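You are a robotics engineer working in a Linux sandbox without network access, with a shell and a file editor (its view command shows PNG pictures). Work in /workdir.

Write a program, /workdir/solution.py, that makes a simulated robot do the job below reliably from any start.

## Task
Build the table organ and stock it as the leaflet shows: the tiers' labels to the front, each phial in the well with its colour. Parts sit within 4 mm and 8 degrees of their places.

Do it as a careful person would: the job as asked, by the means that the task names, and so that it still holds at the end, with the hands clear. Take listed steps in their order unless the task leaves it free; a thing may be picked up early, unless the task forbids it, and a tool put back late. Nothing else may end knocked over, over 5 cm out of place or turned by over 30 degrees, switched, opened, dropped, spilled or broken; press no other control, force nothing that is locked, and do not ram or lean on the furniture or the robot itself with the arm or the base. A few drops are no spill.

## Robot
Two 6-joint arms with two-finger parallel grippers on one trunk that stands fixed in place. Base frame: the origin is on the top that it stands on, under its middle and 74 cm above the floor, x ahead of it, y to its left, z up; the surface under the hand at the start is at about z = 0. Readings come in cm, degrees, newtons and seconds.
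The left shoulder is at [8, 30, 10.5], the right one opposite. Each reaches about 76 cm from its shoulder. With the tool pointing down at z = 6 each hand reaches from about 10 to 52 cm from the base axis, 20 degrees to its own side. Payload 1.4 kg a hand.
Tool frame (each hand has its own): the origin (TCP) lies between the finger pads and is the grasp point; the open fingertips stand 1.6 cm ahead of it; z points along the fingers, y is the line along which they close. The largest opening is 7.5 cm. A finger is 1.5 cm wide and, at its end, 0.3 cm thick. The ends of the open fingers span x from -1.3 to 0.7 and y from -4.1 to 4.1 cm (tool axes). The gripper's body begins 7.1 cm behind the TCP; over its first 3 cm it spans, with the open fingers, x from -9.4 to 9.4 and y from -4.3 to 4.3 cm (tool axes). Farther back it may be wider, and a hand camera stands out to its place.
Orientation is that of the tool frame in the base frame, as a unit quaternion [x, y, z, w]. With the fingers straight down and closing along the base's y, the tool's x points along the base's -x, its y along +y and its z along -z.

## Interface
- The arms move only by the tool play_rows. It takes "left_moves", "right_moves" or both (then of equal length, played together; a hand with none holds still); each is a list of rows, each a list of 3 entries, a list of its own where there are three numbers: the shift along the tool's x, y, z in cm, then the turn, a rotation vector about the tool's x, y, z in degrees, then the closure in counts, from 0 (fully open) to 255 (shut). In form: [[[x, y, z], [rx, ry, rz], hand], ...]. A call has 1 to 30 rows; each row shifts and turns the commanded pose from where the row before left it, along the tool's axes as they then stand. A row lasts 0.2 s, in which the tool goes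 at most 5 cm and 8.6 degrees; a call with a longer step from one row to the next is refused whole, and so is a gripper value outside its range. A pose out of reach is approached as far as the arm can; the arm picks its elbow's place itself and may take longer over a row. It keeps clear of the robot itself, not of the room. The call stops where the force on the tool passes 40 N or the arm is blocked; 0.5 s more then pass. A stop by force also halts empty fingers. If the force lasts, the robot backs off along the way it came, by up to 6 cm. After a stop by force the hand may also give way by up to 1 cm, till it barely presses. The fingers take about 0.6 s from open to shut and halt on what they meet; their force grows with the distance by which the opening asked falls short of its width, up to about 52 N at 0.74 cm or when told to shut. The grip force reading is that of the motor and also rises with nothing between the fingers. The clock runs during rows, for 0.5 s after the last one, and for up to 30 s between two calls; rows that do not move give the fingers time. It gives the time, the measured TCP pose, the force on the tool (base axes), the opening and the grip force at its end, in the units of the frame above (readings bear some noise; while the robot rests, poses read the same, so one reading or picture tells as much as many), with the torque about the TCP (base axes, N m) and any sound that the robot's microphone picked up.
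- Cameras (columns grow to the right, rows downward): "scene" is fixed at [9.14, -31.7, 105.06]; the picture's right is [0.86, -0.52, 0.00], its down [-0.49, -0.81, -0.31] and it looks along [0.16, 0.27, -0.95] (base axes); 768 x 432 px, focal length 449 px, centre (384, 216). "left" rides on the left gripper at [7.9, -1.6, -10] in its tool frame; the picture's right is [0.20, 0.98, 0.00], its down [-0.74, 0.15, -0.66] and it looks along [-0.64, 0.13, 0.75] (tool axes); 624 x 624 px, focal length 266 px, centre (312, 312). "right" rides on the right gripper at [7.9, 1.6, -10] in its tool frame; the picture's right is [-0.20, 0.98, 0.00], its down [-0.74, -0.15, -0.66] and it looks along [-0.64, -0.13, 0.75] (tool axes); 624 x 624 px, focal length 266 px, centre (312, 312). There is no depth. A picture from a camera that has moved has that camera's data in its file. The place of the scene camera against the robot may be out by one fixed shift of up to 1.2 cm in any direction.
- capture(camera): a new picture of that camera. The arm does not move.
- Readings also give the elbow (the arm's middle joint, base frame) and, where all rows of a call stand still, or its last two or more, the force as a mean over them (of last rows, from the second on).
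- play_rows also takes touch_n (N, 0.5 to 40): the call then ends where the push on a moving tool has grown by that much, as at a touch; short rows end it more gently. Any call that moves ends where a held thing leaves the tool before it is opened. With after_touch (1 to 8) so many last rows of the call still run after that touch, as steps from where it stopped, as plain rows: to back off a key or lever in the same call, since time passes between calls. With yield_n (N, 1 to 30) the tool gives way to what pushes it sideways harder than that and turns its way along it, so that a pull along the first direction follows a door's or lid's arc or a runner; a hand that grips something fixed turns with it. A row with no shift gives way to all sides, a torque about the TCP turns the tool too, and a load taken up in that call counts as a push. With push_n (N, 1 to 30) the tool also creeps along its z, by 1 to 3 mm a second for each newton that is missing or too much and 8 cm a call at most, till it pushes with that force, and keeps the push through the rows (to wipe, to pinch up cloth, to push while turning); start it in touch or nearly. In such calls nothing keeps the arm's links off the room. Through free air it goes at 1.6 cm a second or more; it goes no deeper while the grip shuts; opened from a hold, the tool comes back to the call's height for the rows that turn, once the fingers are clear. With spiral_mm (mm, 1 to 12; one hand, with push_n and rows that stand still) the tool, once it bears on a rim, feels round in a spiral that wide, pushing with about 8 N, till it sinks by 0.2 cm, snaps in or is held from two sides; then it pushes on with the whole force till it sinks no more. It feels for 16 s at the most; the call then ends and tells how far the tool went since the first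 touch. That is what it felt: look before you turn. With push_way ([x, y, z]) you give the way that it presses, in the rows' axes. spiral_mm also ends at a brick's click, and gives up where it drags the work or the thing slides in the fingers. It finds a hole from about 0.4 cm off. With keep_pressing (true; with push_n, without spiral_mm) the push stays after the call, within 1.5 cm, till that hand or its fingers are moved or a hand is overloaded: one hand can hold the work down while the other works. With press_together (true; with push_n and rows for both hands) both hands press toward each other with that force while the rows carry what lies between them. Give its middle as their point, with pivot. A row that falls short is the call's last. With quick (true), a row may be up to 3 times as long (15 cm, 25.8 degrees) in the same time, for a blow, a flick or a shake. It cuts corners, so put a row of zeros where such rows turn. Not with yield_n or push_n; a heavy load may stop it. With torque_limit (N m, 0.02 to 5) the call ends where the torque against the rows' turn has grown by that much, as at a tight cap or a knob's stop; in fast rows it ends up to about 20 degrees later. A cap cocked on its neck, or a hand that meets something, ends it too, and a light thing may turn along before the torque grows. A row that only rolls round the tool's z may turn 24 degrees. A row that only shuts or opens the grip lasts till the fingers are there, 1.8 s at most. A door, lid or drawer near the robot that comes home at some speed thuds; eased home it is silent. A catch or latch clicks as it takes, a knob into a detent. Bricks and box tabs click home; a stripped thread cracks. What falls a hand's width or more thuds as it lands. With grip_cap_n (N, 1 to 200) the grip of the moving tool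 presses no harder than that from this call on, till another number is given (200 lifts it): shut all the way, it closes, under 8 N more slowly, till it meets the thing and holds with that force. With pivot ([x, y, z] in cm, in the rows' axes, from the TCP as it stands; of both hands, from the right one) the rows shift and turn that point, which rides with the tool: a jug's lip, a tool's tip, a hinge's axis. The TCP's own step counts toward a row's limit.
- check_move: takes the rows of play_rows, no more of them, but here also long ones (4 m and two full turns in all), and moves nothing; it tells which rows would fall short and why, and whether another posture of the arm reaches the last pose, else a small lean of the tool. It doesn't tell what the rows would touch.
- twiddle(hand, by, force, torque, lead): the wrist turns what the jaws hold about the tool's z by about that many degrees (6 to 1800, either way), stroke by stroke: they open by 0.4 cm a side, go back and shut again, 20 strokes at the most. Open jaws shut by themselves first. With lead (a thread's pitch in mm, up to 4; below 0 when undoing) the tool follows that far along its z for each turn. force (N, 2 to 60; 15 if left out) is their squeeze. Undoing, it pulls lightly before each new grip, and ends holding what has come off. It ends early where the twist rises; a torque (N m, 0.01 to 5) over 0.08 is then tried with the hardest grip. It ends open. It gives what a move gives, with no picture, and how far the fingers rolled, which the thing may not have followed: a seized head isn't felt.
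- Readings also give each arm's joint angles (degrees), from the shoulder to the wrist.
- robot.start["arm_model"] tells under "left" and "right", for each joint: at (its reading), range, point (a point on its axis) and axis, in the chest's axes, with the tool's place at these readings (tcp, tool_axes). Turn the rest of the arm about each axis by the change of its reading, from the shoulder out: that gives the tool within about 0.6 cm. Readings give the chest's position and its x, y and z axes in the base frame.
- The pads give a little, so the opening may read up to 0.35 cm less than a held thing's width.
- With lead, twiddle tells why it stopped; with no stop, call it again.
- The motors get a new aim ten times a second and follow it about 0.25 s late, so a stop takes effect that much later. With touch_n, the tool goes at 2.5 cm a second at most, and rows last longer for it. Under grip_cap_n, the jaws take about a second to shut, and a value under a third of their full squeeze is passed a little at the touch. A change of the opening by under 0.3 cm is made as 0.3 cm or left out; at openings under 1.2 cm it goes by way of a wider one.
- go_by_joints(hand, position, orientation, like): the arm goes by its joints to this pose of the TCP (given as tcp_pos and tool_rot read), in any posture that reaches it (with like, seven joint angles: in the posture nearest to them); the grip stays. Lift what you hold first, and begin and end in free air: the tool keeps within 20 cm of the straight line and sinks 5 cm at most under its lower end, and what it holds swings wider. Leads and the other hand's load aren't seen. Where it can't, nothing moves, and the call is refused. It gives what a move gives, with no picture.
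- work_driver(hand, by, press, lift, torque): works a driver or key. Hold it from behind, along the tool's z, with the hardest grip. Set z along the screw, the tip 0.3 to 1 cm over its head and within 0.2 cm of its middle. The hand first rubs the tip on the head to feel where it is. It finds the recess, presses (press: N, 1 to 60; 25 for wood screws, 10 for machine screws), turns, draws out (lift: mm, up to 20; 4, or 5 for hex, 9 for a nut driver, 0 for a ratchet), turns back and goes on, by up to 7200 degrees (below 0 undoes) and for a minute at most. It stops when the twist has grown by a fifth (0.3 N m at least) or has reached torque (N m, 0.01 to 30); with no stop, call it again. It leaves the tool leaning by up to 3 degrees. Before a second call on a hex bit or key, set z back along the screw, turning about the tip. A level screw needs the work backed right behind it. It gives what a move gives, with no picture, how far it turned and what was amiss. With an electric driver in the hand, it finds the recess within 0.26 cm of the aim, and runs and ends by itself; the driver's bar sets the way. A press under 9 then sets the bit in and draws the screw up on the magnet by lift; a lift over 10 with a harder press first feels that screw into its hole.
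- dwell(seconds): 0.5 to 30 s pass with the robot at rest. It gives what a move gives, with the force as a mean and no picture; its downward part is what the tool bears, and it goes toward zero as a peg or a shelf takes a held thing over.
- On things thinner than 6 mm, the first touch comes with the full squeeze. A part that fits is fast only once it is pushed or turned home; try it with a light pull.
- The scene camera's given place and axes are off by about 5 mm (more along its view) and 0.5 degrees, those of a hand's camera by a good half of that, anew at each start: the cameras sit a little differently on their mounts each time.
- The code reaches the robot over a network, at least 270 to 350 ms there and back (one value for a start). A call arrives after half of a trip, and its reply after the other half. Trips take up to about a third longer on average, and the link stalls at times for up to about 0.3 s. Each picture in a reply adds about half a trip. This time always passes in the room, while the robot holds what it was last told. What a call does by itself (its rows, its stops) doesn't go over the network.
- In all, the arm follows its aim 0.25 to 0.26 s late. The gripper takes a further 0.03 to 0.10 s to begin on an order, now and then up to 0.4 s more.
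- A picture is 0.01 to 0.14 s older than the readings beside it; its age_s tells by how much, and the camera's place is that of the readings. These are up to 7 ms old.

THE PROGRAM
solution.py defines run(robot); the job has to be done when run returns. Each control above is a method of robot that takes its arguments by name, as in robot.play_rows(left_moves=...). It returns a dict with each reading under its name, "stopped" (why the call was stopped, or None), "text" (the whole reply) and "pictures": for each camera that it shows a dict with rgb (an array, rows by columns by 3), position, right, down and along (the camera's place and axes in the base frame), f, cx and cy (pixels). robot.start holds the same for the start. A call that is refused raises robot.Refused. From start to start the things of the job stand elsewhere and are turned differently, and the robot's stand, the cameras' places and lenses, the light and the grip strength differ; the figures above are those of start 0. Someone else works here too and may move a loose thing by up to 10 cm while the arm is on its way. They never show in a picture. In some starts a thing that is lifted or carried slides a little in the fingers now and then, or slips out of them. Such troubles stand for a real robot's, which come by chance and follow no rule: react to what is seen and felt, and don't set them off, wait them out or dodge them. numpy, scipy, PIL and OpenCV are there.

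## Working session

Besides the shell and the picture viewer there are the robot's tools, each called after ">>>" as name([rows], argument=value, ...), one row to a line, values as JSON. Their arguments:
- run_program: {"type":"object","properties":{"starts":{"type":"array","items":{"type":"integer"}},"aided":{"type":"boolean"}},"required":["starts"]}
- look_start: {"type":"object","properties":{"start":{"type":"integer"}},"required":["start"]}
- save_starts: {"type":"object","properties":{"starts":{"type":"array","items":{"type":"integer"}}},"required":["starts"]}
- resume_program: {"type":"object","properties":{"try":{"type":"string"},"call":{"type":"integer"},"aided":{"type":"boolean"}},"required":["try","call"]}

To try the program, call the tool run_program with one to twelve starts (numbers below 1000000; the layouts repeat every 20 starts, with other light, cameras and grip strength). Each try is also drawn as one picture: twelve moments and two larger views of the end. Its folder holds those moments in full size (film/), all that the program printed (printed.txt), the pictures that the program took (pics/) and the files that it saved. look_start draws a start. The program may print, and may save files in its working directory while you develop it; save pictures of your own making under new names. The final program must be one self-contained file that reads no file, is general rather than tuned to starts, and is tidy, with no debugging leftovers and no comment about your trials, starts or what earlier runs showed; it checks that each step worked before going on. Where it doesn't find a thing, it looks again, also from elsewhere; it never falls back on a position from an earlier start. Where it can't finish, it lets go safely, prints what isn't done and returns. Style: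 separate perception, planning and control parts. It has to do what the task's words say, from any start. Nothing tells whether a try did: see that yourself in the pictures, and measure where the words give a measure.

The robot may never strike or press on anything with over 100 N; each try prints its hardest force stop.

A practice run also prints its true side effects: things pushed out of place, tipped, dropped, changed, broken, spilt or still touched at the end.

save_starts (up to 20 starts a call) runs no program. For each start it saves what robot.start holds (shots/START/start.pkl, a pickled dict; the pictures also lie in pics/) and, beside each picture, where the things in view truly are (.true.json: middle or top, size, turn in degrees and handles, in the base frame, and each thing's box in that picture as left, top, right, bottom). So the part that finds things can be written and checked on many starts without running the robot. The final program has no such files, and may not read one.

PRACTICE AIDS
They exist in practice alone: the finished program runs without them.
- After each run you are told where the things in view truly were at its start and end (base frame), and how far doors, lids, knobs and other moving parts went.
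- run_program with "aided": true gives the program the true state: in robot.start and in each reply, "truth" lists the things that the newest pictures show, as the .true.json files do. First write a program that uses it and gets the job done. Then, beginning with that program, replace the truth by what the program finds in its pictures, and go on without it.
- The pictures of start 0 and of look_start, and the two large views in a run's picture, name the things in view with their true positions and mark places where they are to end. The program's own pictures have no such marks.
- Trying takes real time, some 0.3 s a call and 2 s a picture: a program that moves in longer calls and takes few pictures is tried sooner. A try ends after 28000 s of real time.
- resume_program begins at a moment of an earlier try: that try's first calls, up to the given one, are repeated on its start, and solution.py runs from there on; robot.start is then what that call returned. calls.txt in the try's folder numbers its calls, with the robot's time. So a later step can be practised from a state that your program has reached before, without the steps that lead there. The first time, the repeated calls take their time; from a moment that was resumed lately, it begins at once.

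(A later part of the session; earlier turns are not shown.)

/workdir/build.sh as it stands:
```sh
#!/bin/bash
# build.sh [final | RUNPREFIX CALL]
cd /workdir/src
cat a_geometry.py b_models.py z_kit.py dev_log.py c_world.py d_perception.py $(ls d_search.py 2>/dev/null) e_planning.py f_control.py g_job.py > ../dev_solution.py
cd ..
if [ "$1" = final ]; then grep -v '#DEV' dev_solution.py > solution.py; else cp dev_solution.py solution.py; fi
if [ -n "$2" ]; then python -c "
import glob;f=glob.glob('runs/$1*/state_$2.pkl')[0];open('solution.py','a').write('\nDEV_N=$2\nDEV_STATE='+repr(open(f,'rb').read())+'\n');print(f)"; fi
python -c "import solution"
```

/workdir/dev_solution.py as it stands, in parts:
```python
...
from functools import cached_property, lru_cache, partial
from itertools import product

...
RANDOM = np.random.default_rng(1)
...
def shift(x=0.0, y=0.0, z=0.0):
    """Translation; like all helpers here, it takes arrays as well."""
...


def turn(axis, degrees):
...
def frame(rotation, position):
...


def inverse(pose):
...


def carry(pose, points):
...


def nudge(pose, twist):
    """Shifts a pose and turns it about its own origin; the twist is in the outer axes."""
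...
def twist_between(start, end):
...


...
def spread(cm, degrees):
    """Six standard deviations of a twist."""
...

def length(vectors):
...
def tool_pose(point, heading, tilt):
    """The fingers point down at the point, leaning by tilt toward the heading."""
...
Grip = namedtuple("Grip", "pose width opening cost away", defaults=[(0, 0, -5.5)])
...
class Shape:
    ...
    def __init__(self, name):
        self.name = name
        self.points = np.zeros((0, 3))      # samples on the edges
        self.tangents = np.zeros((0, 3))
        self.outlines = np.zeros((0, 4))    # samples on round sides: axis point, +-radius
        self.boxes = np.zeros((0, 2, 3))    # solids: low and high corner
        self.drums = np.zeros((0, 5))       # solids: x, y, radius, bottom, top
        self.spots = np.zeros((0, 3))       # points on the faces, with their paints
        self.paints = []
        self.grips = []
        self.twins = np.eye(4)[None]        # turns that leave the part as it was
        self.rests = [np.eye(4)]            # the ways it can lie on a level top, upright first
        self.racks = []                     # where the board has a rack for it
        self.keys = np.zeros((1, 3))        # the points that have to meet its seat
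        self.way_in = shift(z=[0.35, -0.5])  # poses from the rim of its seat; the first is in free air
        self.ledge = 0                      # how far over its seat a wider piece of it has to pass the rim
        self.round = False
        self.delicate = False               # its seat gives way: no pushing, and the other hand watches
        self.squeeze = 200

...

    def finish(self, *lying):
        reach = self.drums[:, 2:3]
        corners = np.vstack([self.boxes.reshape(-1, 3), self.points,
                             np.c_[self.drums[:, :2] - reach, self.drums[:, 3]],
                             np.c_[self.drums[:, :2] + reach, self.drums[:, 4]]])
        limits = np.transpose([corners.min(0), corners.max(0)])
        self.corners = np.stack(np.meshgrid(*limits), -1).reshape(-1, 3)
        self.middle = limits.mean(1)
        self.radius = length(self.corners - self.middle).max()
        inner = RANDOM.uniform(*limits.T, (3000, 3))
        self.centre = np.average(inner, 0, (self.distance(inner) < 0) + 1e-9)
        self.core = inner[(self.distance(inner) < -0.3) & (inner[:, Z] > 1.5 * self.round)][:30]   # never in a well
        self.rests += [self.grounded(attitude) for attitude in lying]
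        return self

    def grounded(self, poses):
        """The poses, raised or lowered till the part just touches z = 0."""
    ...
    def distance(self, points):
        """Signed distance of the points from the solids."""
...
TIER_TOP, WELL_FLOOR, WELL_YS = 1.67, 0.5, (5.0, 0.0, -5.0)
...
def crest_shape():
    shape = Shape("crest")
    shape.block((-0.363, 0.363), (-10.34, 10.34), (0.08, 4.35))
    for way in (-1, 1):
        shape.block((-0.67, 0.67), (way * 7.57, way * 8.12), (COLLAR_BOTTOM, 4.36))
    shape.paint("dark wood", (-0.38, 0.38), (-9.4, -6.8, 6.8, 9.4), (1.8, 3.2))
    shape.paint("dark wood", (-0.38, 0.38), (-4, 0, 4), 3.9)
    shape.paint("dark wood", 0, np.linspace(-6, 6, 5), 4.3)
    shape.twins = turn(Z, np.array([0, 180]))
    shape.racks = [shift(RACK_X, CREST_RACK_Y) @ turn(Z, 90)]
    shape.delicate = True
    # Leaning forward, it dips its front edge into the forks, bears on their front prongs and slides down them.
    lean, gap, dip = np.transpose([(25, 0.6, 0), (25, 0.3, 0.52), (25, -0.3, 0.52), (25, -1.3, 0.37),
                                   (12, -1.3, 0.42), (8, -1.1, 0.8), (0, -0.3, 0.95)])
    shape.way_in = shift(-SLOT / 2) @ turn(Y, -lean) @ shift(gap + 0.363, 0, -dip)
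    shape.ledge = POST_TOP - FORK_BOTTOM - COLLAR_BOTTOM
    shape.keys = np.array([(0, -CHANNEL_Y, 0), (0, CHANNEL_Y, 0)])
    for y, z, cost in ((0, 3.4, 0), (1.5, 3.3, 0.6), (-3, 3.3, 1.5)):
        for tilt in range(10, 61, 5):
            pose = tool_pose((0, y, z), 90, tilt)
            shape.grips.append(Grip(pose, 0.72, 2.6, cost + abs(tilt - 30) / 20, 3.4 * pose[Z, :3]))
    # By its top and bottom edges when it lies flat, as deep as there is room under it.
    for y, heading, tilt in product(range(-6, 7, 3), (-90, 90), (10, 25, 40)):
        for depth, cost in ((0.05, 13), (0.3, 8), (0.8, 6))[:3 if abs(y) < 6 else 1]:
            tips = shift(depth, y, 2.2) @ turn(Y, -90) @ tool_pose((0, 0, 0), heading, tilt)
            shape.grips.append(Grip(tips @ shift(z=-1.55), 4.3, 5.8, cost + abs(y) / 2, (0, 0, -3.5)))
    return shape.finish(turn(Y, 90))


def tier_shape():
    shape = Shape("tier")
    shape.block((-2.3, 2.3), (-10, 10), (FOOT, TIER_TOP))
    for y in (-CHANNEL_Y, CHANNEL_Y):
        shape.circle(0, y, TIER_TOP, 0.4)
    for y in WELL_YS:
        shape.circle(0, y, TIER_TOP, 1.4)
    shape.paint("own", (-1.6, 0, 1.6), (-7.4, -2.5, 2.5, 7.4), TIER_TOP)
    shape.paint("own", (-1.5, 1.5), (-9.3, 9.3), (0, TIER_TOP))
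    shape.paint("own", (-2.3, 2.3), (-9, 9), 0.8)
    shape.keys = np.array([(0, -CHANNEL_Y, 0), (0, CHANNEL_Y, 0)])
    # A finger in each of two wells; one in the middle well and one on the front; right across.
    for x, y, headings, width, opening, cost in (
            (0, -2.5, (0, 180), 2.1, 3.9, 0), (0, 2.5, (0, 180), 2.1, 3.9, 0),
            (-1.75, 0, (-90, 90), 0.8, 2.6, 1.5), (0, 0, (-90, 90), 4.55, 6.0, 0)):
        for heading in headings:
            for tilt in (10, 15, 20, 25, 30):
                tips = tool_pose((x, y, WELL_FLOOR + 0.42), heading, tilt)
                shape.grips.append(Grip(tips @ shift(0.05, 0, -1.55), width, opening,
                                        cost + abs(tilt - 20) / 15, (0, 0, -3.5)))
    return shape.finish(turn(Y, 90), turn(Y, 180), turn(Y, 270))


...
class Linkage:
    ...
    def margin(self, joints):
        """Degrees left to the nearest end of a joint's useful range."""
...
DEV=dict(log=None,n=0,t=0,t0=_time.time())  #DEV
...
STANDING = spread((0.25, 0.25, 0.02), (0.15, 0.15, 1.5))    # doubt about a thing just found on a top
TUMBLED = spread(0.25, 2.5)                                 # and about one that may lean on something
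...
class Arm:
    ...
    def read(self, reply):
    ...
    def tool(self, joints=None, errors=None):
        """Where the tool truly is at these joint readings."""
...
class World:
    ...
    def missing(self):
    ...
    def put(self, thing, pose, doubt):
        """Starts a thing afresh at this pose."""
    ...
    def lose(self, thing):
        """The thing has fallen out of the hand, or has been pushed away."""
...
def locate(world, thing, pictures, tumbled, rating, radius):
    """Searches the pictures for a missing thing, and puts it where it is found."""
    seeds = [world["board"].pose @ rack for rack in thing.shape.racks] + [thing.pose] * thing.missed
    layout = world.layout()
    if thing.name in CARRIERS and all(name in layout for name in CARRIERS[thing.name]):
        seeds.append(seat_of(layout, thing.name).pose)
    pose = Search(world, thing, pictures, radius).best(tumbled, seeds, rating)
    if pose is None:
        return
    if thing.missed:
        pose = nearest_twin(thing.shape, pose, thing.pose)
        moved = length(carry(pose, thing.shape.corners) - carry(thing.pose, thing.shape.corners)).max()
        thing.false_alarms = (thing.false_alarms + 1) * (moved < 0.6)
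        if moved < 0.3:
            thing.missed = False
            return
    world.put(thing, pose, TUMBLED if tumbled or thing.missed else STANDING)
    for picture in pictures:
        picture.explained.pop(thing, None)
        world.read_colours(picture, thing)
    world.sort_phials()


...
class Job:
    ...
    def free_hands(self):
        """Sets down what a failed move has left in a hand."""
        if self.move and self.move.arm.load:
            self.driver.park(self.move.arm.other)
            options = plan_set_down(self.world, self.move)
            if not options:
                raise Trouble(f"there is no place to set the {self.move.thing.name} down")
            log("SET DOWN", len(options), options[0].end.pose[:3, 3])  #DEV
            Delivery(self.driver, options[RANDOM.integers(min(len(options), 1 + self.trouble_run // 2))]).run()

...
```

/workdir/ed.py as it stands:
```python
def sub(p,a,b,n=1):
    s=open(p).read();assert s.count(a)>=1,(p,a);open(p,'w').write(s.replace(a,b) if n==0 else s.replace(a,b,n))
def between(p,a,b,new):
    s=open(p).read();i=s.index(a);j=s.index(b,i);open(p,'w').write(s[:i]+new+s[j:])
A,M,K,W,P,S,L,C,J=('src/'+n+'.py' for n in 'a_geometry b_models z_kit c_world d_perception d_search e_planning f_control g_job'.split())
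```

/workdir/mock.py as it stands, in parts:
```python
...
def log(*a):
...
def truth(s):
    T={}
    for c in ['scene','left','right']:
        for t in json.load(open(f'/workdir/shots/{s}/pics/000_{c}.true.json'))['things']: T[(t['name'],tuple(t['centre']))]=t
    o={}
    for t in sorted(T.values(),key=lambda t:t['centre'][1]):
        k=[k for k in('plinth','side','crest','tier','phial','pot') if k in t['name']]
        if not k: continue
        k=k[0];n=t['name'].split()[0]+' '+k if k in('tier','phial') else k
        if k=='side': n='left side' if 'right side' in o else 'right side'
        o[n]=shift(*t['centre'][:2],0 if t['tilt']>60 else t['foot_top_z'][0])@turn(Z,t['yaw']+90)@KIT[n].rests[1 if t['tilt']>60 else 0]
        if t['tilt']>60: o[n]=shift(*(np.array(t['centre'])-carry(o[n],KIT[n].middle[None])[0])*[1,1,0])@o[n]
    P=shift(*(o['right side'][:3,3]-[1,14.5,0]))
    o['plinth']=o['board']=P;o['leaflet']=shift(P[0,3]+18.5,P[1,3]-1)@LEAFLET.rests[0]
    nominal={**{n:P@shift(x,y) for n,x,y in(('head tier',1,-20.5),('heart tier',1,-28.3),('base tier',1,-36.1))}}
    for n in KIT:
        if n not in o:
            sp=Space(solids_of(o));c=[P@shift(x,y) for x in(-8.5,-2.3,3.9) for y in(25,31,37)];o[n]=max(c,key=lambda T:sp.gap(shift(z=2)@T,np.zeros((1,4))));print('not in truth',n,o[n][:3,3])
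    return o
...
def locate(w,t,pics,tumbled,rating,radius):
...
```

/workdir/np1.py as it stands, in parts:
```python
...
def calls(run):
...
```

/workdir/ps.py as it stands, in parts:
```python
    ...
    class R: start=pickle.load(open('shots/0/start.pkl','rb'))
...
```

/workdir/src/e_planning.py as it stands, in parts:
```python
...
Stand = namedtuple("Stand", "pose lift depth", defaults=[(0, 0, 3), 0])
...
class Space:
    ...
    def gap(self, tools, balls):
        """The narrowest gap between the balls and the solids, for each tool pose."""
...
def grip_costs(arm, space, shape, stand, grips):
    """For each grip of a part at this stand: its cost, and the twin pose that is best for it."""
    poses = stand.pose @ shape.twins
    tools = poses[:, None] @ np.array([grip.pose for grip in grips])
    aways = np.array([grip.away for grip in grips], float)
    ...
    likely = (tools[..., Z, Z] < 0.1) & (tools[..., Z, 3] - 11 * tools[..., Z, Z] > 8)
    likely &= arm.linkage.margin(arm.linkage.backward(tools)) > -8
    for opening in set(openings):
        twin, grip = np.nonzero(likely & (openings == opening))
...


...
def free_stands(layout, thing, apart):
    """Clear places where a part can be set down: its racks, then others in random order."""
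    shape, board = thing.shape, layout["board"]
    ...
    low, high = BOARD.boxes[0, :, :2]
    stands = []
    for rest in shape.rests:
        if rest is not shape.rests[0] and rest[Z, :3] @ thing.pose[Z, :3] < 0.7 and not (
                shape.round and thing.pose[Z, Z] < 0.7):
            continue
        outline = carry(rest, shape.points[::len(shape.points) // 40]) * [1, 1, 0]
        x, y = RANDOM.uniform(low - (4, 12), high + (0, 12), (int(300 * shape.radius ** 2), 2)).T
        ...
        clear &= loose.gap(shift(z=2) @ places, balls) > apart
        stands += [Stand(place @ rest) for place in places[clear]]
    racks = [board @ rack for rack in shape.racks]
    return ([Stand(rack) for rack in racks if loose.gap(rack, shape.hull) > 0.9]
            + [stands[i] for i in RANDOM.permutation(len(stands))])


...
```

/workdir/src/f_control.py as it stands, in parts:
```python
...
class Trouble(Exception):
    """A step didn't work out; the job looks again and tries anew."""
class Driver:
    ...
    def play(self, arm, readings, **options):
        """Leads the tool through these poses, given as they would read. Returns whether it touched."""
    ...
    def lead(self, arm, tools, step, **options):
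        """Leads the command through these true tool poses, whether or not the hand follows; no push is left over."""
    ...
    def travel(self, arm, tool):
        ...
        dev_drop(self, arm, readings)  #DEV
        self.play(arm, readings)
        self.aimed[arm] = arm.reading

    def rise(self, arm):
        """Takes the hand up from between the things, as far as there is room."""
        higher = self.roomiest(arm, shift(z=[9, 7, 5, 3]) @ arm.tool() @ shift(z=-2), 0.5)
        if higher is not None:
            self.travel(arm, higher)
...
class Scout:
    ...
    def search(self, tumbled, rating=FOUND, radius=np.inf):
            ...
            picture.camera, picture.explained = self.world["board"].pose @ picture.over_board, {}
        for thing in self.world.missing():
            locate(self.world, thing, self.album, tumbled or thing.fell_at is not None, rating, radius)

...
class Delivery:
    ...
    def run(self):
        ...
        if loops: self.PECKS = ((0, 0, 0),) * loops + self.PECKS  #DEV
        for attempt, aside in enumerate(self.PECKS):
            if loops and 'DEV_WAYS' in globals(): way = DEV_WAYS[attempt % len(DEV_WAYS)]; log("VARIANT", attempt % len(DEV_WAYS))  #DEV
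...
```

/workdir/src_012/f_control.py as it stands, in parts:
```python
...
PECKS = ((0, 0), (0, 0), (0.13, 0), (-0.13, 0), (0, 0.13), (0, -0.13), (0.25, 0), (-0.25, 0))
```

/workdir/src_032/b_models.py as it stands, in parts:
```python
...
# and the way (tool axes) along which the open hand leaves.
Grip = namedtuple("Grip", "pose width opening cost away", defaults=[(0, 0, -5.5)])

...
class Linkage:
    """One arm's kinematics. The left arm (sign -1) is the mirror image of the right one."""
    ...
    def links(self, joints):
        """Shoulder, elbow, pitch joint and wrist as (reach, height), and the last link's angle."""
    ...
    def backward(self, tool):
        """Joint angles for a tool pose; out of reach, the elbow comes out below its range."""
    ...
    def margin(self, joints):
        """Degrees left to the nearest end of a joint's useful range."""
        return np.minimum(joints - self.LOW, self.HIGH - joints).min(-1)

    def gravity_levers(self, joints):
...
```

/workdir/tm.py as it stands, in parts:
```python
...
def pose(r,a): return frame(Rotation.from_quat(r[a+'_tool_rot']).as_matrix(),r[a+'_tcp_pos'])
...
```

```bash
cd /workdir && cat > /tmp/e2.py <<'E'
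import sys; sys.path.insert(0,'/workdir')
from ed import *
sub(M,'''        self.racks = []                     # where''','''        self.stopovers = []                 # ways to set it down while it is being righted
        self.racks = []                     # where''')
sub(M,'''    def finish(self, *lying):''','''    def finish(self, *lying, stopovers=()):''')
sub(M,'''        self.rests += [self.grounded(attitude) for attitude in lying]
''','''        self.rests += [self.grounded(attitude) for attitude in lying]
        self.stopovers += [self.grounded(attitude) for attitude in stopovers]
''')
sub(M,'''    return shape.finish(turn(Y, 90), turn(Y, 180), turn(Y, 270))
''','''    # Near an end, from any face: it is turned over by way of standing on the other end.
    for roll, end, tilt in product((0, 90, 180, 270), (-1, 1), (-30, -22, 30, 38, 45)):
        tips = shift(z=TIER_TOP / 2) @ turn(Y, roll) @ tool_pose((0, 6.5 * end, 0.1), -90 * end * np.sign(tilt), tilt)
        width = TIER_TOP if roll % 180 else 4.55
        shape.grips.append(Grip(tips @ shift(z=-1.55), width, width + 1.7, 8))
    return shape.finish(turn(Y, 90), turn(Y, 180), turn(Y, 270), stopovers=[turn(X, 90), turn(X, -90)])
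''')
sub(M,'''    return shape.finish(turn(Y, 90))


def pot_shape''','''    return shape.finish(turn(Y, 90), stopovers=[turn(Y, 90)])


def pot_shape''')
sub(M,'''2.7)
    return shape.finish(turn(Y, 90))''','''2.7)
    return shape.finish(turn(Y, 90), stopovers=[turn(Y, 90)])''')
sub(L,'''    stands = []
    for rest in shape.rests:
        if rest is not shape.rests[0] and rest[Z, :3] @ thing.pose[Z, :3] < 0.7 and not (
                shape.round and thing.pose[Z, Z] < 0.7):
            continue
''','''    rests, found = shape.rests[:1], []
    if thing.pose[Z, Z] < 0.7:
        alike = [rest for rest in shape.rests[1:] if rest[Z, :3] @ thing.pose[Z, :3] > 0.7 and not shape.round]
        rests = rests + alike + shape.stopovers
    for rest in rests:
''')
sub(L,'''        stands += [Stand(place @ rest) for place in places[clear]]
    racks = [board @ rack for rack in shape.racks]
    return ([Stand(rack) for rack in racks if loose.gap(rack, shape.hull) > 0.9]
            + [stands[i] for i in RANDOM.permutation(len(stands))])
''','''        found.append(RANDOM.permutation(places[clear])[:250] @ rest)
    racks = [board @ rack for rack in shape.racks]
    return ([Stand(rack) for rack in racks if loose.gap(rack, shape.hull) > 0.9]
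            + [Stand(pose) for some in zip_longest(*found) for pose in some if pose is not None])
''')
sub(L,'''its racks, then others in random order."""''','''its racks, then random ones for each attitude in turn."""''')
sub(A,'from itertools import product','from itertools import product, zip_longest')
# one thing to a place
sub(S,'''    world.put(thing, pose, TUMBLED if tumbled or thing.missed else STANDING)
''','''    world.put(thing, pose, TUMBLED if tumbled or thing.missed else STANDING)
    for other in world.missing():
        if other.missed and thing.shape.distance(carry(inverse(pose) @ other.pose, other.shape.core)).min() < -0.3:
            world.lose(other)
''')
sub(C,'''        for thing in self.world.missing():
            locate(''','''        for thing in sorted(self.world.missing(), key=lambda each: not each.missed):
            locate(''')
# blocked travel
sub(C,'''        self.play(arm, readings)
        self.aimed[arm] = arm.reading
''','''        self.play(arm, readings)
        if length(twist_between(arm.reading, self.aimed[arm]) / spread(2.5, 10)) > 1:
            log("BLOCKED", twist_between(arm.reading, self.aimed[arm]) * [1, 1, 1, 57, 57, 57], arm.force)  #DEV
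            self.lead(arm, [arm.tool()], 2)
            raise Trouble("something is in the way")
        self.aimed[arm] = arm.reading
''')
sub(C,'''for attempt, aside in enumerate(self.PECKS):''','''for attempt, aside in enumerate(self.PECKS if self.depth else self.PECKS[:2]):''')
sub(J,'''options[RANDOM.integers(min(len(options), 1 + self.trouble_run // 2))]''','''options[RANDOM.integers(np.clip(5 * self.trouble_run - 4, 1, len(options)))]''')
E
python /tmp/e2.py && ./build.sh && export OMP_NUM_THREADS=1 && python ps.py 032_start22:384 032_start22:415 032_start28:402 032_start28:418 2>&1 | tail -20; ls runs/032_start22/state_* runs/032_start28/state_*; sed -n 1,60p mock.py
```

```text
032_start22:384 ['heart tier', 'base tier', 'green phial']
heart tier [ 44.15 -34.95   3.07] [-0.26 -0.06 -0.96] [-0.37  0.89 -0.26] 4.170084858931065
base tier [ 35.33 -41.82   2.08] [0. 0. 1.] [ 0. -1.  0.] 5.365187975324909
3.3 s Move ('heart tier', 'right')
[ 24.67 -57.02  10.04] False
032_start22:415 ['heart tier', 'base tier', 'green phial']
heart tier [ 43.08 -33.71   2.04] [-0.01 -0.01 -1.  ] [-0.24 -0.97 -0.01] inf
base tier [ 35.32 -41.82   2.08] [0. 0. 1.] [ 0. -1.  0.] 1.6072430101428063
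2.9 s Shove ('heart tier', 'right')
[ 53.42 -36.5    3.21] [ 0.38  0.08 -0.92] [-0.97  0.24  0.  ] 4 8.792687323098466
032_start28:402 ['head tier', 'heart tier', 'base tier']
head tier [ 42.14 -32.61   2.21] [-0.3   0.04 -0.95] [ 0.34  0.89 -0.3 ] inf
heart tier [ 37.84 -48.2    2.03] [-0.01  0.    1.  ] [-0.1   0.99 -0.01] 1.5271773474757662
2.4 s Shove ('head tier', 'right')
[ 51.97 -36.05   3.62] [ 0.05 -0.1  -0.99] [-0.94  0.34  0.  ] 12 inf
032_start28:418 ['head tier', 'heart tier', 'base tier']
head tier [ 32.06 -29.81   1.21] [-0.21  0.03 -0.98] [ 0.28  0.94 -0.21] inf
heart tier [ 37.83 -48.19   2.03] [-0.01  0.    1.  ] [-0.1   0.99 -0.01] 1.5117791840084807
3.1 s NoneType None
runs/032_start22/state_108.pkl
runs/032_start22/state_134.pkl
runs/032_start22/state_168.pkl
runs/032_start22/state_194.pkl
runs/032_start22/state_21.pkl
runs/032_start22/state_218.pkl
runs/032_start22/state_244.pkl
runs/032_start22/state_273.pkl
runs/032_start22/state_298.pkl
runs/032_start22/state_331.pkl
runs/032_start22/state_360.pkl
runs/032_start22/state_384.pkl
runs/032_start22/state_399.pkl
runs/032_start22/state_415.pkl
runs/032_start22/state_419.pkl
runs/032_start22/state_421.pkl
runs/032_start22/state_423.pkl
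runs/032_start22/state_425.pkl
runs/032_start22/state_427.pkl
runs/032_start22/state_429.pkl
runs/032_start22/state_431.pkl
runs/032_start22/state_433.pkl
runs/032_start22/state_435.pkl
runs/032_start22/state_437.pkl
runs/032_start22/state_439.pkl
runs/032_start22/state_73.pkl
runs/032_start28/state_119.pkl
runs/032_start28/state_125.pkl
runs/032_start28/state_155.pkl
runs/032_start28/state_181.pkl
runs/032_start28/state_208.pkl
runs/032_start28/state_21.pkl
runs/032_start28/state_244.pkl
runs/032_start28/state_276.pkl
runs/032_start28/state_306.pkl
runs/032_start28/state_340.pkl
runs/032_start28/state_377.pkl
runs/032_start28/state_402.pkl
runs/032_start28/state_418.pkl
runs/032_start28/state_420.pkl
runs/032_start28/state_422.pkl
runs/032_start28/state_436.pkl
runs/032_start28/state_438.pkl
runs/032_start28/state_440.pkl
runs/032_start28/state_442.pkl
runs/032_start28/state_444.pkl
runs/032_start28/state_446.pkl
runs/032_start28/state_448.pkl
runs/032_start28/state_450.pkl
runs/032_start28/state_48.pkl
# mock.py [drop=p] starts... : kinematic mock, belief = truth
import pickle,json,sys,time,os
src=open('dev_solution.py').read();os.makedirs('/tmp/mk',exist_ok=True)
exec(src)
OPT=dict(a.split('=') for a in sys.argv[1:] if '=' in a);DROP=float(OPT.get('drop',0));VERB=int(OPT.get('v',0))
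OUT=[]
def log(*a):
    s=' '.join(map(str,a))
    if VERB>1 or s.split()[0] in('MOVE','TROUBLE','SET','MISSING','DROP','HIT'): OUT.append(s)
record=record_look=dev_save=lambda *a:0
def truth(s):
    T={}
    for c in ['scene','left','right']:
        for t in json.load(open(f'/workdir/shots/{s}/pics/000_{c}.true.json'))['things']: T[(t['name'],tuple(t['centre']))]=t
    o={}
    for t in sorted(T.values(),key=lambda t:t['centre'][1]):
        k=[k for k in('plinth','side','crest','tier','phial','pot') if k in t['name']]
        if not k: continue
        k=k[0];n=t['name'].split()[0]+' '+k if k in('tier','phial') else k
        if k=='side': n='left side' if 'right side' in o else 'right side'
        o[n]=shift(*t['centre'][:2],0 if t['tilt']>60 else t['foot_top_z'][0])@turn(Z,t['yaw']+90)@KIT[n].rests[1 if t['tilt']>60 else 0]
        if t['tilt']>60: o[n]=shift(*(np.array(t['centre'])-carry(o[n],KIT[n].middle[None])[0])*[1,1,0])@o[n]
    P=shift(*(o['right side'][:3,3]-[1,14.5,0]))
    o['plinth']=o['board']=P;o['leaflet']=shift(P[0,3]+18.5,P[1,3]-1)@LEAFLET.rests[0]
    nominal={**{n:P@shift(x,y) for n,x,y in(('head tier',1,-20.5),('heart tier',1,-28.3),('base tier',1,-36.1))}}
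    for n in KIT:
        if n not in o:
            sp=Space(solids_of(o));c=[P@shift(x,y) for x in(-8.5,-2.3,3.9) for y in(25,31,37)];o[n]=max(c,key=lambda T:sp.gap(shift(z=2)@T,np.zeros((1,4))));print('not in truth',n,o[n][:3,3])
    return o
class Pic: pass
class Robot:
    class Refused(Exception): pass
    def __init__(s,n):
        s.start=pickle.load(open(f'/workdir/shots/{n}/start.pkl','rb'));s.state={k:v for k,v in s.start.items() if k!='pictures'};s.t=0;s.n=0;s.mingap=9
    def play_rows(s,left_moves=None,right_moves=None,**o):
        name='left' if left_moves else 'right';rows=left_moves or right_moves;w=JOB.world;arm=w.arms[name=='right'];s.n+=1
        T=arm.reading.copy();Ts=[]
        assert 1<=len(rows)<=30
        for d,r,g in rows:
            if length(np.array(d))>5 or length(np.array(r))>8.6: raise s.Refused(f'step {d} {r}')
            T=T@nudge(np.eye(4),np.r_[d,np.radians(r)]);Ts.append(T)
        s.t+=0.2*len(rows)+.9;DEV['t']=s.t;st=s.state
        J=arm.linkage.backward(np.array(Ts));tools=arm.tool(J)
        if arm.linkage.margin(J).min()<-5: log('HIT range',arm.linkage.margin(J).min())
        st[name+'_tcp_pos']=T[:3,3];st[name+'_tool_rot']=Rotation.from_matrix(T[:3,:3]).as_quat()
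        st[name+'_gripper_width']=7.5*(1-g/255) if g<255 else (JOB.move.grip.width if arm.load or 'grip_cap_n' in o else 0)
        lay=w.layout();tg=JOB.move.thing.name if JOB.move else None
        gap=arm_gap(arm,Space(solids_of(lay,tg)+[(FIXTURES,np.eye(4)),(IDLE_HAND,arm.other.tool())]),J,tools,hand_balls(st[name+'_gripper_width'],arm.sign)).min()
        s.mingap=min(s.mingap,gap)
        if gap<.1:
            gs={n:arm_gap(arm,Space([x]),J,tools,hand_balls(st[name+'_gripper_width'],arm.sign)).min() for n,x in [*((n,(KIT[n],p)) for n,p in lay.items() if n!=tg),('fix',(FIXTURES,np.eye(4))),('other',(IDLE_HAND,arm.other.tool()))]}
            log('HIT hand',name,round(gap,2),min(gs,key=gs.get),len(rows),tools[-1][:3,3])
        if arm.load and len(rows)>8 and 'touch_n' not in o and RANDOM.random()<DROP:
            th=arm.load;st[name+'_gripper_width']=0;c=carry(tools[RANDOM.integers(len(tools))]@th.local,th.shape.middle[None])[0]
            for k in range(3000):
                rest=th.shape.rests[RANDOM.integers(len(th.shape.rests))];p=turn(Z,RANDOM.uniform(0,360))@rest
                p=shift(*(c+RANDOM.normal(size=3)*(2+k/100)-carry(p,th.shape.middle[None])[0])[:2],RANDOM.choice([0,1.2,2.79]))@p
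                sp=Space(solids_of(lay));g0=sp.gap(p,th.shape.hull)
                if -.05<g0<.1 and sp.gap(shift(z=.6)@p,th.shape.hull)>.4 and sp.gap(p@shift(*th.shape.middle)@np.linalg.inv(p)@np.eye(4)*0+shift(*carry(p,th.shape.middle[None])[0][:2],carry(p,th.shape.corners)[:,2].min()),np.zeros((1,4)))<.05: break
            TRUTH[th.name]=p;log('DROP',th.name,carry(p,th.shape.middle[None])[0],p[2,:3])
```

```bash
cd /workdir && cat > /tmp/e3.py <<'E'
import sys; sys.path.insert(0,'/workdir')
from ed import *
between(M,"    # Near an end, from any face","    return shape.finish(turn(Y, 90), turn(Y, 180)",'''    # After a fall, from any face; with the slanting grips it is turned over by way of standing on its end.
    places = ((6.5, -30), (6.5, -22), (6.5, 30), (6.5, 38), (6.5, 45), (2.5, 20), (-2.5, 20), (-7, 20))
    for roll, way, (y, tilt) in product((0, 90, 180, 270), (-1, 1), places):
        tips = shift(z=TIER_TOP / 2) @ turn(Y, roll) @ tool_pose((0, y * way, 0.1), -90 * way * np.sign(tilt), tilt)
        width = TIER_TOP if roll % 180 else 4.55
        shape.grips.append(Grip(tips @ shift(z=-1.55), width, width + 1.6, 8))
''')
E
python /tmp/e3.py && ./build.sh && export OMP_NUM_THREADS=1 && python ps.py 032_start22:384 032_start22:415 032_start28:402 032_start28:418 032_start28:448 2>&1 | grep -v "^base\|^heart tier . 37"
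sed -i "s/if arm.load and len(rows)>8 and 'touch_n' not in o and RANDOM.random()<DROP:/if arm.load and OPT.get('what','') in arm.load.name and JOB.move.final and len(rows)>8 and 'touch_n' not in o and RANDOM.random()<DROP:/" mock.py
(timeout 500 python mock.py 0 2 5 drop=0.4 what=tier seed=1 > /tmp/m1.txt 2>&1 & timeout 500 python mock.py 7 8 17 drop=0.4 what=tier seed=2 > /tmp/m2.txt 2>&1; wait); cat /tmp/m1.txt /tmp/m2.txt | grep -v "MISSING\|slipped" | cut -c1-120 | head -120
```

```text
032_start22:384 ['heart tier', 'base tier', 'green phial']
heart tier [ 44.15 -34.95   3.07] [-0.26 -0.06 -0.96] [-0.37  0.89 -0.26] 4.149792442716122
3.6 s Move ('heart tier', 'right')
[ 32.35 -63.32  10.08] False
032_start22:415 ['heart tier', 'base tier', 'green phial']
heart tier [ 43.08 -33.71   2.04] [-0.01 -0.01 -1.  ] [-0.24 -0.97 -0.01] 6.1841897818417575
3.6 s Move ('heart tier', 'right')
[ 35.05 -59.45  10.08] False
032_start28:402 ['head tier', 'heart tier', 'base tier']
head tier [ 42.14 -32.61   2.21] [-0.3   0.04 -0.95] [ 0.34  0.89 -0.3 ] inf
3.3 s Move ('base tier', 'right')
[ 26.32 -59.05  -0.  ] False
032_start28:418 ['head tier', 'heart tier', 'base tier']
head tier [ 32.06 -29.81   1.21] [-0.21  0.03 -0.98] [ 0.28  0.94 -0.21] inf
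3.2 s NoneType None
032_start28:448 ['head tier', 'heart tier', 'base tier']
head tier [ 32.28 -27.29   2.02] [ 0. -0. -1.] [0. 1. 0.] 8.375198754869782
4.2 s Move ('head tier', 'right')
[ 34.14 -31.27  11.18] False
== 0 The organ is built and stocked.
  cpu 7s sim 642s calls 444 gap 0.47
    DROP base tier [ 39.97 -29.61   2.02] [-0.  0. -1.]
== 2 The organ is built and stocked.
  cpu 9s sim 630s calls 439 gap 0.44
    DROP head tier [ 37.02 -17.98   5.09] [-1.  0.  0.]
== 5 The organ is built and stocked.
  cpu 8s sim 679s calls 465 gap 0.23
    DROP head tier [ 32.93 -15.89   3.64] [0. 0. 1.]
    MOVE heart tier right 2.1 [ 12.61 -11.09   0.  ] tilt 10 t=192 rss=None
    DROP base tier [ 31.39 -42.01   3.5 ] [-1.  0.  0.]
== 7 Stopped: there is no way to move the base tier
Not done: base tier, green phial, orange phial, yellow phial, white phial, purple phial, pink phial, red phial, blue phi
  cpu 57s sim 554s calls 323 gap 0.50
    DROP base tier [ 38.89 -27.13   3.5 ] [ 1.  0. -0.]
    MOVE base tier right 1.67 [ 24.76 -32.86   3.5 ] tilt 90 t=274 rss=None
    MOVE base tier right 1.67 [ 43.88 -50.03  10.  ] tilt 90 t=307 rss=None
    DROP base tier [ 42.29 -28.59   2.05] [0. 0. 1.]
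    DROP base tier [42.06 -7.7   3.64] [0. 0. 1.]
    TROUBLE there is no way to move the base tier
    TROUBLE there is no way to move the base tier
    TROUBLE there is no way to move the base tier
    TROUBLE there is no way to move the base tier
    TROUBLE there is no way to move the base tier
    TROUBLE the label of the base tier isn't to be seen
    TROUBLE there is no way to move the base tier
    TROUBLE there is no way to move the base tier
    TROUBLE there is no way to move the base tier
    TROUBLE there is no way to move the base tier
    TROUBLE there is no way to move the base tier
not in truth red phial [25.  16.   1.2]
== 8 The organ is built and stocked.
  cpu 18s sim 721s calls 505 gap 0.26
    MOVE heart tier right 4.55 [ 33.22 -56.68   0.  ] tilt 10 t=195 rss=None
    MOVE pot left 2.7 [22.41 42.35  1.4 ] tilt 100 t=614 rss=None
    MOVE pot left 2.7 [23.28  5.93  1.2 ] tilt 55 t=645 rss=None
== 17 The organ is built and stocked.
  cpu 7s sim 607s calls 437 gap 0.23
```

```bash
cd /workdir && export OMP_NUM_THREADS=1 && python - <<'E'
from ed import *
sub('mock.py',"""p[2,:3])
        return dict(st,t=s.t,stopped=None)""","""p[2,:3]);s.dropped=True
            return dict(st,t=s.t,stopped='the held thing left the tool')
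        if getattr(s,'dropped',0): st[name+'_gripper_width']=0;s.dropped=False
        return dict(st,t=s.t,stopped=None)""")
sub('mock.py',"c=carry(tools[RANDOM.integers(len(tools))]@th.local","c=carry(tools[RANDOM.integers(len(tools)//2)]@th.local")
E
(timeout 550 python mock.py 0 2 5 3 drop=0.3 what=tier seed=3 > /tmp/m1.txt 2>&1 & timeout 550 python mock.py 7 8 17 14 drop=0.3 what=tier seed=4 > /tmp/m2.txt 2>&1; wait); cat /tmp/m1.txt /tmp/m2.txt | grep -v "MISSING\|slipped" | cut -c1-120 | uniq -c | head -120
```

```text
      1 == 0 The organ is built and stocked.
      1   cpu 13s sim 770s calls 515 gap 0.45
      1     DROP base tier [ 36.69 -39.34   3.5 ] [ 1.  0. -0.]
      1     MOVE base tier right 1.67 [ 31.85 -46.9   11.2 ] tilt 90 t=273 rss=None
      1     MOVE base tier right 4.55 [ 31.81 -36.61   1.2 ] tilt 30 t=318 rss=None
      1 == 2 The organ is built and stocked.
      1   cpu 8s sim 633s calls 440 gap 0.44
      1 == 5 The organ is built and stocked.
      1   cpu 7s sim 665s calls 464 gap 0.23
      1     MOVE heart tier right 4.55 [ 20.87 -62.25   0.  ] tilt 10 t=189 rss=None
      1 not in truth red phial [20.  11.   1.2]
      1 == 3 The organ is built and stocked.
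      1   cpu 12s sim 719s calls 490 gap 0.45
      1     DROP head tier [ 37.53 -29.61   3.5 ] [-1.  0.  0.]
      1     MOVE head tier right 1.67 [ 42.22 -60.22  10.  ] tilt 90 t=201 rss=None
      1     HIT range -193.0318194277147
      1 == 7 The organ is built and stocked.
      1   cpu 15s sim 742s calls 514 gap 0.23
      1     DROP head tier [ 29.53 -25.74   2.02] [-0.  0. -1.]
      1     MOVE head tier right 4.55 [ 41.78 -48.25  10.  ] tilt 160 t=204 rss=None
      1     MOVE head tier right 1.67 [ 39.56 -23.02  11.2 ] tilt 90 t=242 rss=None
      1 not in truth red phial [25.  16.   1.2]
      1 == 8 The organ is built and stocked.
      1   cpu 27s sim 875s calls 604 gap 0.23
      1     DROP head tier [ 28.39 -28.17   3.5 ] [ 1.  0. -0.]
      1     MOVE head tier right 1.67 [ 26.92 -59.57   2.3 ] tilt 90 t=198 rss=None
      1     MOVE head tier right 1.67 [ 31.85 -59.35  10.  ] tilt 90 t=234 rss=None
      1     MOVE heart tier right 4.55 [ 28.95 -56.34   0.  ] tilt 10 t=315 rss=None
      1     DROP base tier [ 36.92 -36.44   2.05] [0. 0. 1.]
      1     MOVE pot left 2.7 [26.64 34.76  1.4 ] tilt 100 t=769 rss=None
      1     MOVE pot left 2.7 [44.97 29.94  1.2 ] tilt 55 t=799 rss=None
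      1 == 17 The organ is built and stocked.
      1   cpu 7s sim 611s calls 437 gap 0.23
      1 == 14 The organ is built and stocked.
      1   cpu 7s sim 648s calls 462 gap 0.26
      1     MOVE heart tier right 4.55 [ 35.36 -33.92   1.2 ] tilt 10 t=191 rss=None
```

```bash
cd /workdir && export OMP_NUM_THREADS=1 && python - <<'E'
from ed import *
sub('mock.py',"log('HIT range',arm.linkage.margin(J).min())","log('HIT range',arm.linkage.margin(J).min(),J[::max(1,len(J)//8)],o)")
E
timeout 550 python mock.py 3 drop=0.3 what=tier seed=3 v=1 | grep -A12 -B3 HIT | cut -c1-150
```

```text
    MISSING ['head tier']
    MOVE head tier right 1.67 [ 42.22 -60.22  10.  ] tilt 90 t=201 rss=None
    MOVE head tier right 2.1 final tilt 30 t=236 rss=None
    HIT range -193.0318194277147 [[ -25.24  -31.93   86.79  -19.28   69.31   77.18]
 [ -17.7   -38.68   79.27  -11.17   73.71   71.98]
 [ 173.75  -17.04   75.37  275.83   99.73 -116.57]
 [-167.19  -13.47   72.19  258.96   88.67 -130.87]
 [-159.82  -20.76   73.09  248.51   84.17 -135.78]
 [  25.1   -34.91   73.85   35.9    98.96   41.35]
 [  28.88  -29.28   78.44   40.81  101.48   39.46]
 [  31.95  -23.64   83.21   44.99  103.6    38.19]
 [  34.46  -18.29   87.86   48.57  105.39   37.34]
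 [  36.46  -13.47   92.12   51.55  106.87   36.82]] {}
    MOVE heart tier right 2.1 final tilt 20 t=283 rss=None
    MOVE base tier right 2.1 final tilt 20 t=317 rss=None
    MOVE green phial left 2.65 final tilt 55 t=353 rss=None
```

```bash
cd /workdir && export OMP_NUM_THREADS=1 && cat > rc.py <<'E'
exec(open('np1.py').read().split("if __name__=='__main__':\n    job")[0])
def pose(r,a): return frame(Rotation.from_quat(r[a+'_tool_rot']).as_matrix(),r[a+'_tcp_pos'])
for r in sorted(glob.glob('runs/02[35]*')+glob.glob('runs/03[02]*')):
    C_=calls(r[5:]);R=[]
    for p,c in zip(C_,C_[1:]):
        T=pose(p['reply'],c['arm']);Lk=Linkage(-1 if c['arm']=='left' else 1)
        for s,w,_ in c['rows']:
            T=T@nudge(np.eye(4),np.r_[s,np.radians(w)]);R.append((Lk.links(Lk.backward(T))[0][3,0],c['n']))
    print(r[5:],np.round(min(R),1),end=' | ')
E
python rc.py; python - <<'E'
from ed import *
sub(M,'''        """Degrees left to the nearest end of a joint's useful range."""
        return np.minimum(joints - self.LOW, self.HIGH - joints).min(-1)
''','''        """Degrees left to the nearest end of a joint's useful range, or till the wrist is over the foot."""
        reach = self.links(joints)[0][..., 3, 0]
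        return np.minimum(np.minimum(joints - self.LOW, self.HIGH - joints).min(-1), 2 * (reach - 4))
''')
sub(M,'''Grip = namedtuple("Grip", "pose width opening cost away", defaults=[(0, 0, -5.5)])''','''# The tool's pose on the part; away is the tool's way off it; steady grips serve for seating it.
Grip = namedtuple("Grip", "pose width opening cost away steady", defaults=[(0, 0, -5.5), True])''')
sub(M,"width, width + 1.6, 8))","width, width + 1.6, 8, steady=False))")
sub(L,'''    likely &= arm.linkage.margin(arm.linkage.backward(tools)) > -8
''','''    likely &= [grip.steady or not stand.depth for grip in grips]
    likely[likely] = arm.linkage.margin(arm.linkage.backward(tools[likely])) > -8
''')
E
./build.sh; sed -n 1,25p src/b_models.py
```

```text
023_start83 [  8.1 214. ] | 023_start84 [ 11.5 253. ] | 023_start87 [ 13.9 343. ] | 023_start91 [  8.9 596. ] | 023_start95 [ 14.1 601. ] | 023_start96 [ 12.2 241. ] | 025_start100 [ 10.8 232. ] | 025_start106 [ 11.9 216. ] | 025_start110 [ 10.6 336. ] | 025_start113 [ 11.7 233. ] | 025_start118 [ 11.8 212. ] | 025_start119 [  7.7 240. ] | 030_start40 [ 13.7 171. ] | 030_start43 [  9.1 123. ] | 030_start47 [17. 54.] | 030_start62 [ 16.2 103. ] | 030_start71 [11.7 22. ] | 030_start77 [ 17.4 109. ] | 032_start22 [16.4 74. ] | 032_start28 [ 13.7 100. ] | 032_start31 [  6.4 295. ] | 032_start56 [  5.8 195. ] | 032_start79 [ 12. 251.] | 032_start95 [ 12.8 419. ] | # ======================================================================================
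# Models of the kit and of the robot
# ======================================================================================

# The tool's pose on the part, the part's width there, the opening to come in with, a cost,
# and the way (tool axes) along which the open hand leaves.
# The tool's pose on the part; away is the tool's way off it; steady grips serve for seating it.
Grip = namedtuple("Grip", "pose width opening cost away steady", defaults=[(0, 0, -5.5), True])


STEP = 0.15     # between the samples on an edge

# Brightness, red over green and blue over green, all as logarithms.
PAINTS = {"wood": (4.75, 0.33, -0.48), "dark wood": (4.5, 0.35, -0.27), "black": (4.0, 0.17, -0.12),
          "white": (5.4, 0.07, -0.11), "yellow": (5.05, 0.17, -0.87), "orange": (4.95, 0.52, -0.6),
          "green": (4.7, -0.4, -0.54), "pink": (5.15, 0.44, 0.03), "purple": (4.85, 0.35, 0.4),
          "brown": (4.6, 0.36, -0.3), "blue": (4.8, -0.22, 0.32), "red": (4.65, 0.9, -0.17)}


class Shape:
    """A part in its own frame: origin at the middle of its foot, front toward -x."""

    def __init__(self, name):
        self.name = name
        self.points = np.zeros((0, 3))      # samples on the edges
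```

```bash
cd /workdir && export OMP_NUM_THREADS=1 && python - <<'E'
from ed import *
sub(M,'''# and the way (tool axes) along which the open hand leaves.
# The tool's pose on the part; away is the tool's way off it; steady grips serve for seating it.
''','''# the way (tool axes) along which the open hand leaves, and whether it is steady enough for seating the part.
''')
sub(M,"2 * (reach - 4)","2 * (reach - 5)")
E
./build.sh && (timeout 550 python mock.py 0 2 5 3 19 drop=0.4 what=tier seed=5 > /tmp/m1.txt 2>&1 & timeout 550 python mock.py 7 8 17 14 11 drop=0.4 what=tier seed=6 > /tmp/m2.txt 2>&1; wait); cat /tmp/m1.txt /tmp/m2.txt | grep  "==\|HIT\|TROUBLE\|DROP" | grep -v "slipped" | cut -c1-120 | uniq -c | head -60; ./build.sh 032_start22 384; echo "DEV_UNTIL=['heart tier'];DEV_STOP=300" >> solution.py; grep -n "^38[3-5]" runs/032_start22/calls.txt | cut -c1-150
```

```text
      1 == 0 The organ is built and stocked.
      1     DROP head tier [ 35.21 -30.29   3.5 ] [-1.  0.  0.]
      1 == 2 The organ is built and stocked.
      1     DROP heart tier [ 47.13 -47.28   3.5 ] [-1.  0.  0.]
      1     DROP heart tier [ 41.91 -51.38   2.02] [-0.  0. -1.]
      1     DROP heart tier [ 47.71 -43.13   2.02] [-0.  0. -1.]
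      1 == 5 Stopped: there is no way to move the base tier
      1     DROP head tier [ 26.58 -35.47   3.5 ] [ 1.  0. -0.]
      1     DROP head tier [ 29.72 -62.52   0.82] [-0.  0. -1.]
      1     DROP head tier [ 42.01 -52.9    3.5 ] [ 1.  0. -0.]
      1     DROP base tier [ 35.19 -38.27   2.05] [0. 0. 1.]
      1     DROP base tier [ 26.53 -38.96   3.5 ] [ 1.  0. -0.]
      1     DROP base tier [ 29.94 -13.93   3.64] [0. 0. 1.]
     10     TROUBLE there is no way to move the base tier
      1 == 3 The organ is built and stocked.
      1 == 19 The organ is built and stocked.
      1     DROP head tier [ 31.41 -33.93   2.02] [-0.  0. -1.]
      1     DROP head tier [ 40.15 -60.92   0.85] [0. 0. 1.]
      1     DROP heart tier [ 29.89 -51.74   3.5 ] [-1.  0.  0.]
      1     DROP heart tier [ 38.5  -47.89   3.5 ] [-1.  0.  0.]
      1     DROP heart tier [ 42.33 -51.15   3.5 ] [-1.  0.  0.]
      1 == 7 The organ is built and stocked.
      1     DROP head tier [ 34.05 -23.25   3.5 ] [ 1.  0. -0.]
      1     DROP heart tier [ 36.13 -41.69   2.02] [-0.  0. -1.]
      1     TROUBLE the label of the heart tier isn't to be seen
      1     DROP heart tier [ 42.05 -21.99   3.5 ] [-1.  0.  0.]
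      1     DROP heart tier [ 47.91 -52.39   0.82] [-0.  0. -1.]
      1     TROUBLE the label of the heart tier isn't to be seen
      1     DROP heart tier [38.91 -3.12  5.09] [-1.  0.  0.]
      1     HIT hand right -0.21 right side 30 [ 22.36 -48.88   6.74]
      1     DROP heart tier [ 59.37 -30.26   0.85] [0. 0. 1.]
      1 == 8 The organ is built and stocked.
      1     DROP heart tier [ 21.26 -48.31   2.02] [-0.  0. -1.]
      1     DROP heart tier [36.7  -7.72  3.61] [-0.  0. -1.]
      1     TROUBLE there is no clear path
      1     DROP heart tier [41.06 36.08  2.3 ] [-1.  0.  0.]
      1     DROP heart tier [46.46 15.76  3.5 ] [-1.  0.  0.]
      1     DROP base tier [ 41.5  -35.55   2.02] [-0.  0. -1.]
      1     TROUBLE the label of the base tier isn't to be seen
      1 == 17 The organ is built and stocked.
      1     DROP head tier [ 37.14 -18.48   2.05] [0. 0. 1.]
      1     DROP base tier [ 33.83 -24.49   2.05] [0. 0. 1.]
      1     DROP base tier [ 25.87 -20.88   3.5 ] [ 1.  0. -0.]
      1     DROP base tier [ 39.22 -28.42   2.05] [0. 0. 1.]
      1     DROP base tier [ 26.32 -19.71   3.5 ] [ 1.  0. -0.]
      1 == 14 Stopped: there is no way to move the base tier
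      1     DROP base tier [ 40.84 -37.03   3.5 ] [-1.  0.  0.]
      1     DROP base tier [ 41.43 -14.61   3.61] [-0.  0. -1.]
      3     TROUBLE there is no way to move the base tier
      1     TROUBLE the label of the base tier isn't to be seen
      3     TROUBLE there is no way to move the base tier
      1     TROUBLE the label of the base tier isn't to be seen
      3     TROUBLE there is no way to move the base tier
      1 == 11 The organ is built and stocked.
      1     DROP base tier [ 34.9  -37.02   2.02] [-0.  0. -1.]
runs/032_start22/state_384.pkl
383:383 709.9 s play_rows
384:384 710.2 s capture
385:385 716.9 s play_rows
```

>>> resume_program(try="032_start22", call=384)

```text
start 22: the program ran to its end; ended at 882 s after 100 calls; force stops 0; side effects: none; picture: runs/033_start22/film.png
truly, at the start (base frame, cm): stepped organ side middle [34.5, 0.5, 8.7], turned -90.0 degrees; stepped organ side middle [34.5, 5.0, 8.7], turned -90.0 degrees; organ crest board middle [48.5, -28.4, 2.2], turned -90.0 degrees; base note tier middle [34.5, -42.3, 2.1], turned -180.0 degrees; brown capped phial middle [31.2, 17.0, 4.2], turned -90.0 degrees; blue capped phial middle [37.4, 23.0, 4.2], turned -90.0 degrees; red capped phial middle [25.0, 11.0, 4.2], turned -90.0 degrees; heart note tier middle [34.5, -50.1, 2.1], turned -180.0 degrees; pink capped phial middle [38.6, 9.3, 4.2], turned -58.0 degrees; purple capped phial middle [25.0, 23.0, 4.2], turned -90.0 degrees; white capped phial middle [31.2, 11.0, 4.2], turned -90.0 degrees; head note tier middle [34.5, -34.5, 2.1], turned -180.0 degrees; yellow capped phial middle [37.4, 18.2, 4.2], turned -134.0 degrees; orange capped phial middle [25.0, 17.0, 4.2], turned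 -90.0 degrees; green capped phial middle [31.2, 23.0, 4.2], turned -90.0 degrees; china blotter pot middle [44.9, 11.4, 4.3], turned -60.0 degrees
truly, at the end (base frame, cm): stepped organ side middle [35.5, -22.8, 10.3], turned -90.0 degrees; stepped organ side middle [35.5, -5.2, 10.3], turned -90.0 degrees; organ crest board middle [42.9, -14.0, 17.5], turned -90.0 degrees; base note tier middle [34.5, -42.3, 2.1], turned -180.0 degrees; brown capped phial middle [31.2, 17.0, 4.2], turned -90.0 degrees; blue capped phial middle [37.4, 23.0, 4.2], turned -90.0 degrees; red capped phial middle [25.0, 11.0, 4.2], turned -90.0 degrees; heart note tier middle [34.4, -14.0, 8.7], turned -90.0 degrees; pink capped phial middle [38.6, 9.3, 4.2], turned -58.0 degrees; purple capped phial middle [25.0, 23.0, 4.2], turned -90.0 degrees; white capped phial middle [31.2, 11.0, 4.2], turned -90.0 degrees; head note tier middle [39.4, -14.0, 11.3], turned -90.0 degrees; yellow capped phial middle [37.4, 18.2, 4.2], turned -134.0 degrees; orange capped phial middle [25.0, 17.0, 4.2], turned -90.0 degrees; green capped phial middle [31.2, 23.0, 4.2], turned -90.0 degrees; china blotter pot middle [44.9, 11.4, 4.3], turned -60.0 degrees
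```

```bash
cd /workdir; grep -v " look \|push False" runs/033_start22/log.txt | cut -c1-150 | head -50
```

```text
  8 MOVE heart tier right 4.55 [ 40.22 -48.09  11.3 ] tilt 142 t=726 rss=98
 19   before grip [ 0.03 -0.02 -0.11]
 20   width 4.5 4.55
 23   in hand [0.02 0.02 0.18] [ 0.02  0.09 -0.32] 4.5
 25   SLID heart tier 0.44 0.6 [ 0.48  0.31  0.1   2.59 -4.   -0.17]
 33   hover (0, 0, 0) [0.31 0.27 0.03 0.33 0.24 0.03] [-0.08 -0.04 -0.05] [-0.8  1.5 -1.8]
 35   down [ 0.1  -0.01  0.05  0.17  0.    0.05] [ 0.04 -0.22 -0.11] [-0.1 -0.5  0.5]
 38 MOVE heart tier right 1.67 [ 24.88 -48.05  11.23] tilt 90 t=778 rss=483
 48   before grip [-0.01 -0.04 -0.1 ]
 49   width 1.64 1.67
 52   in hand [ 0.06 -0.01  0.04] [-0.2   0.06  0.09] 1.64
 61   hover (0, 0, 0) [0.   0.33 0.04 0.05 0.3  0.04] [-0.12 -0.14 -0.05] [ 0.3 -0.7 -1.3]
 64   down [ 0.    0.01 -0.06  0.04 -0.03 -0.06] [-0.12 -0.12  0.05] [ 0.6  1.1 -2.6]
 67 MOVE heart tier right 0.8 final tilt 30 t=827 rss=483
 77   before grip [ 0.02  0.05 -0.05]
 78   width 0.79 0.8
 81   in hand [-0.08 -0.13  0.02] [-0.28 -0.04  0.06] 0.79
 90   hover (0, 0, 0) [ 0.01 -0.09  1.84 -0.03 -0.09  1.75] [-0.29 -0.12  0.13] [ 0.5 -0.4 -1.5]
 92   entry [0.04 0.01 0.79 0.04 0.01 0.91] [ 0.37 -0.06  0.01] [ 2.  -0.5 -0.2]
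 93   entered [0.05 0.04 0.78 0.   0.04 0.9 ] [ 0.39 -0.07  0.13] [ 2.  -0.5 -0.2]
 97   down [0.07 0.05 0.05 0.09 0.05 0.11] [ 0.19 -0.04 -0.04] [-1.2 -1.3  6.7]
100   placed [ 0.08 -0.01  0.1 ] [0.14 0.41 0.02]
100   at plinth [ 34.09 -13.49   2.61] 0 1.0 0
100   at board [ 35.12 -12.7    1.22] 0 1.0 0
100   at leaflet [ 68.05 -14.22   9.77] 3 0.87 0
100   at head tier [ 39.95 -13.56  11.3 ] 0 1.0 3
100   at heart tier [ 34.97 -13.53   8.72] 0 1.0 3
100   at base tier [ 35.34 -41.83   2.09] -90 1.0 3
100   at green phial [31.69 23.48  4.22] 126 1.0 0
100   at orange phial [25.53 17.48  4.19] 163 1.0 0
100   at yellow phial [37.92 18.71  4.23] 118 1.0 0
100   at white phial [31.76 11.48  4.23] 30 1.0 0
100   at purple phial [25.5  23.49  4.15] 164 1.0 0
100   at pink phial [39.17  9.82  4.26] 76 1.0 0
100   at red phial [25.57 11.46  4.2 ] -133 1.0 0
100   at blue phial [37.89 23.5   4.23] -92 1.0 0
100   at brown phial [31.74 17.48  4.22] -165 1.0 0
100   at right side [ 36.12 -22.32  10.31] 0 1.0 0
100   at left side [36.03 -4.72 10.31] 0 1.0 0
100   at crest [ 43.49 -13.58  17.56] 0 1.0 0
100   at pot [45.44 11.96  4.32] 98 1.0 0
```

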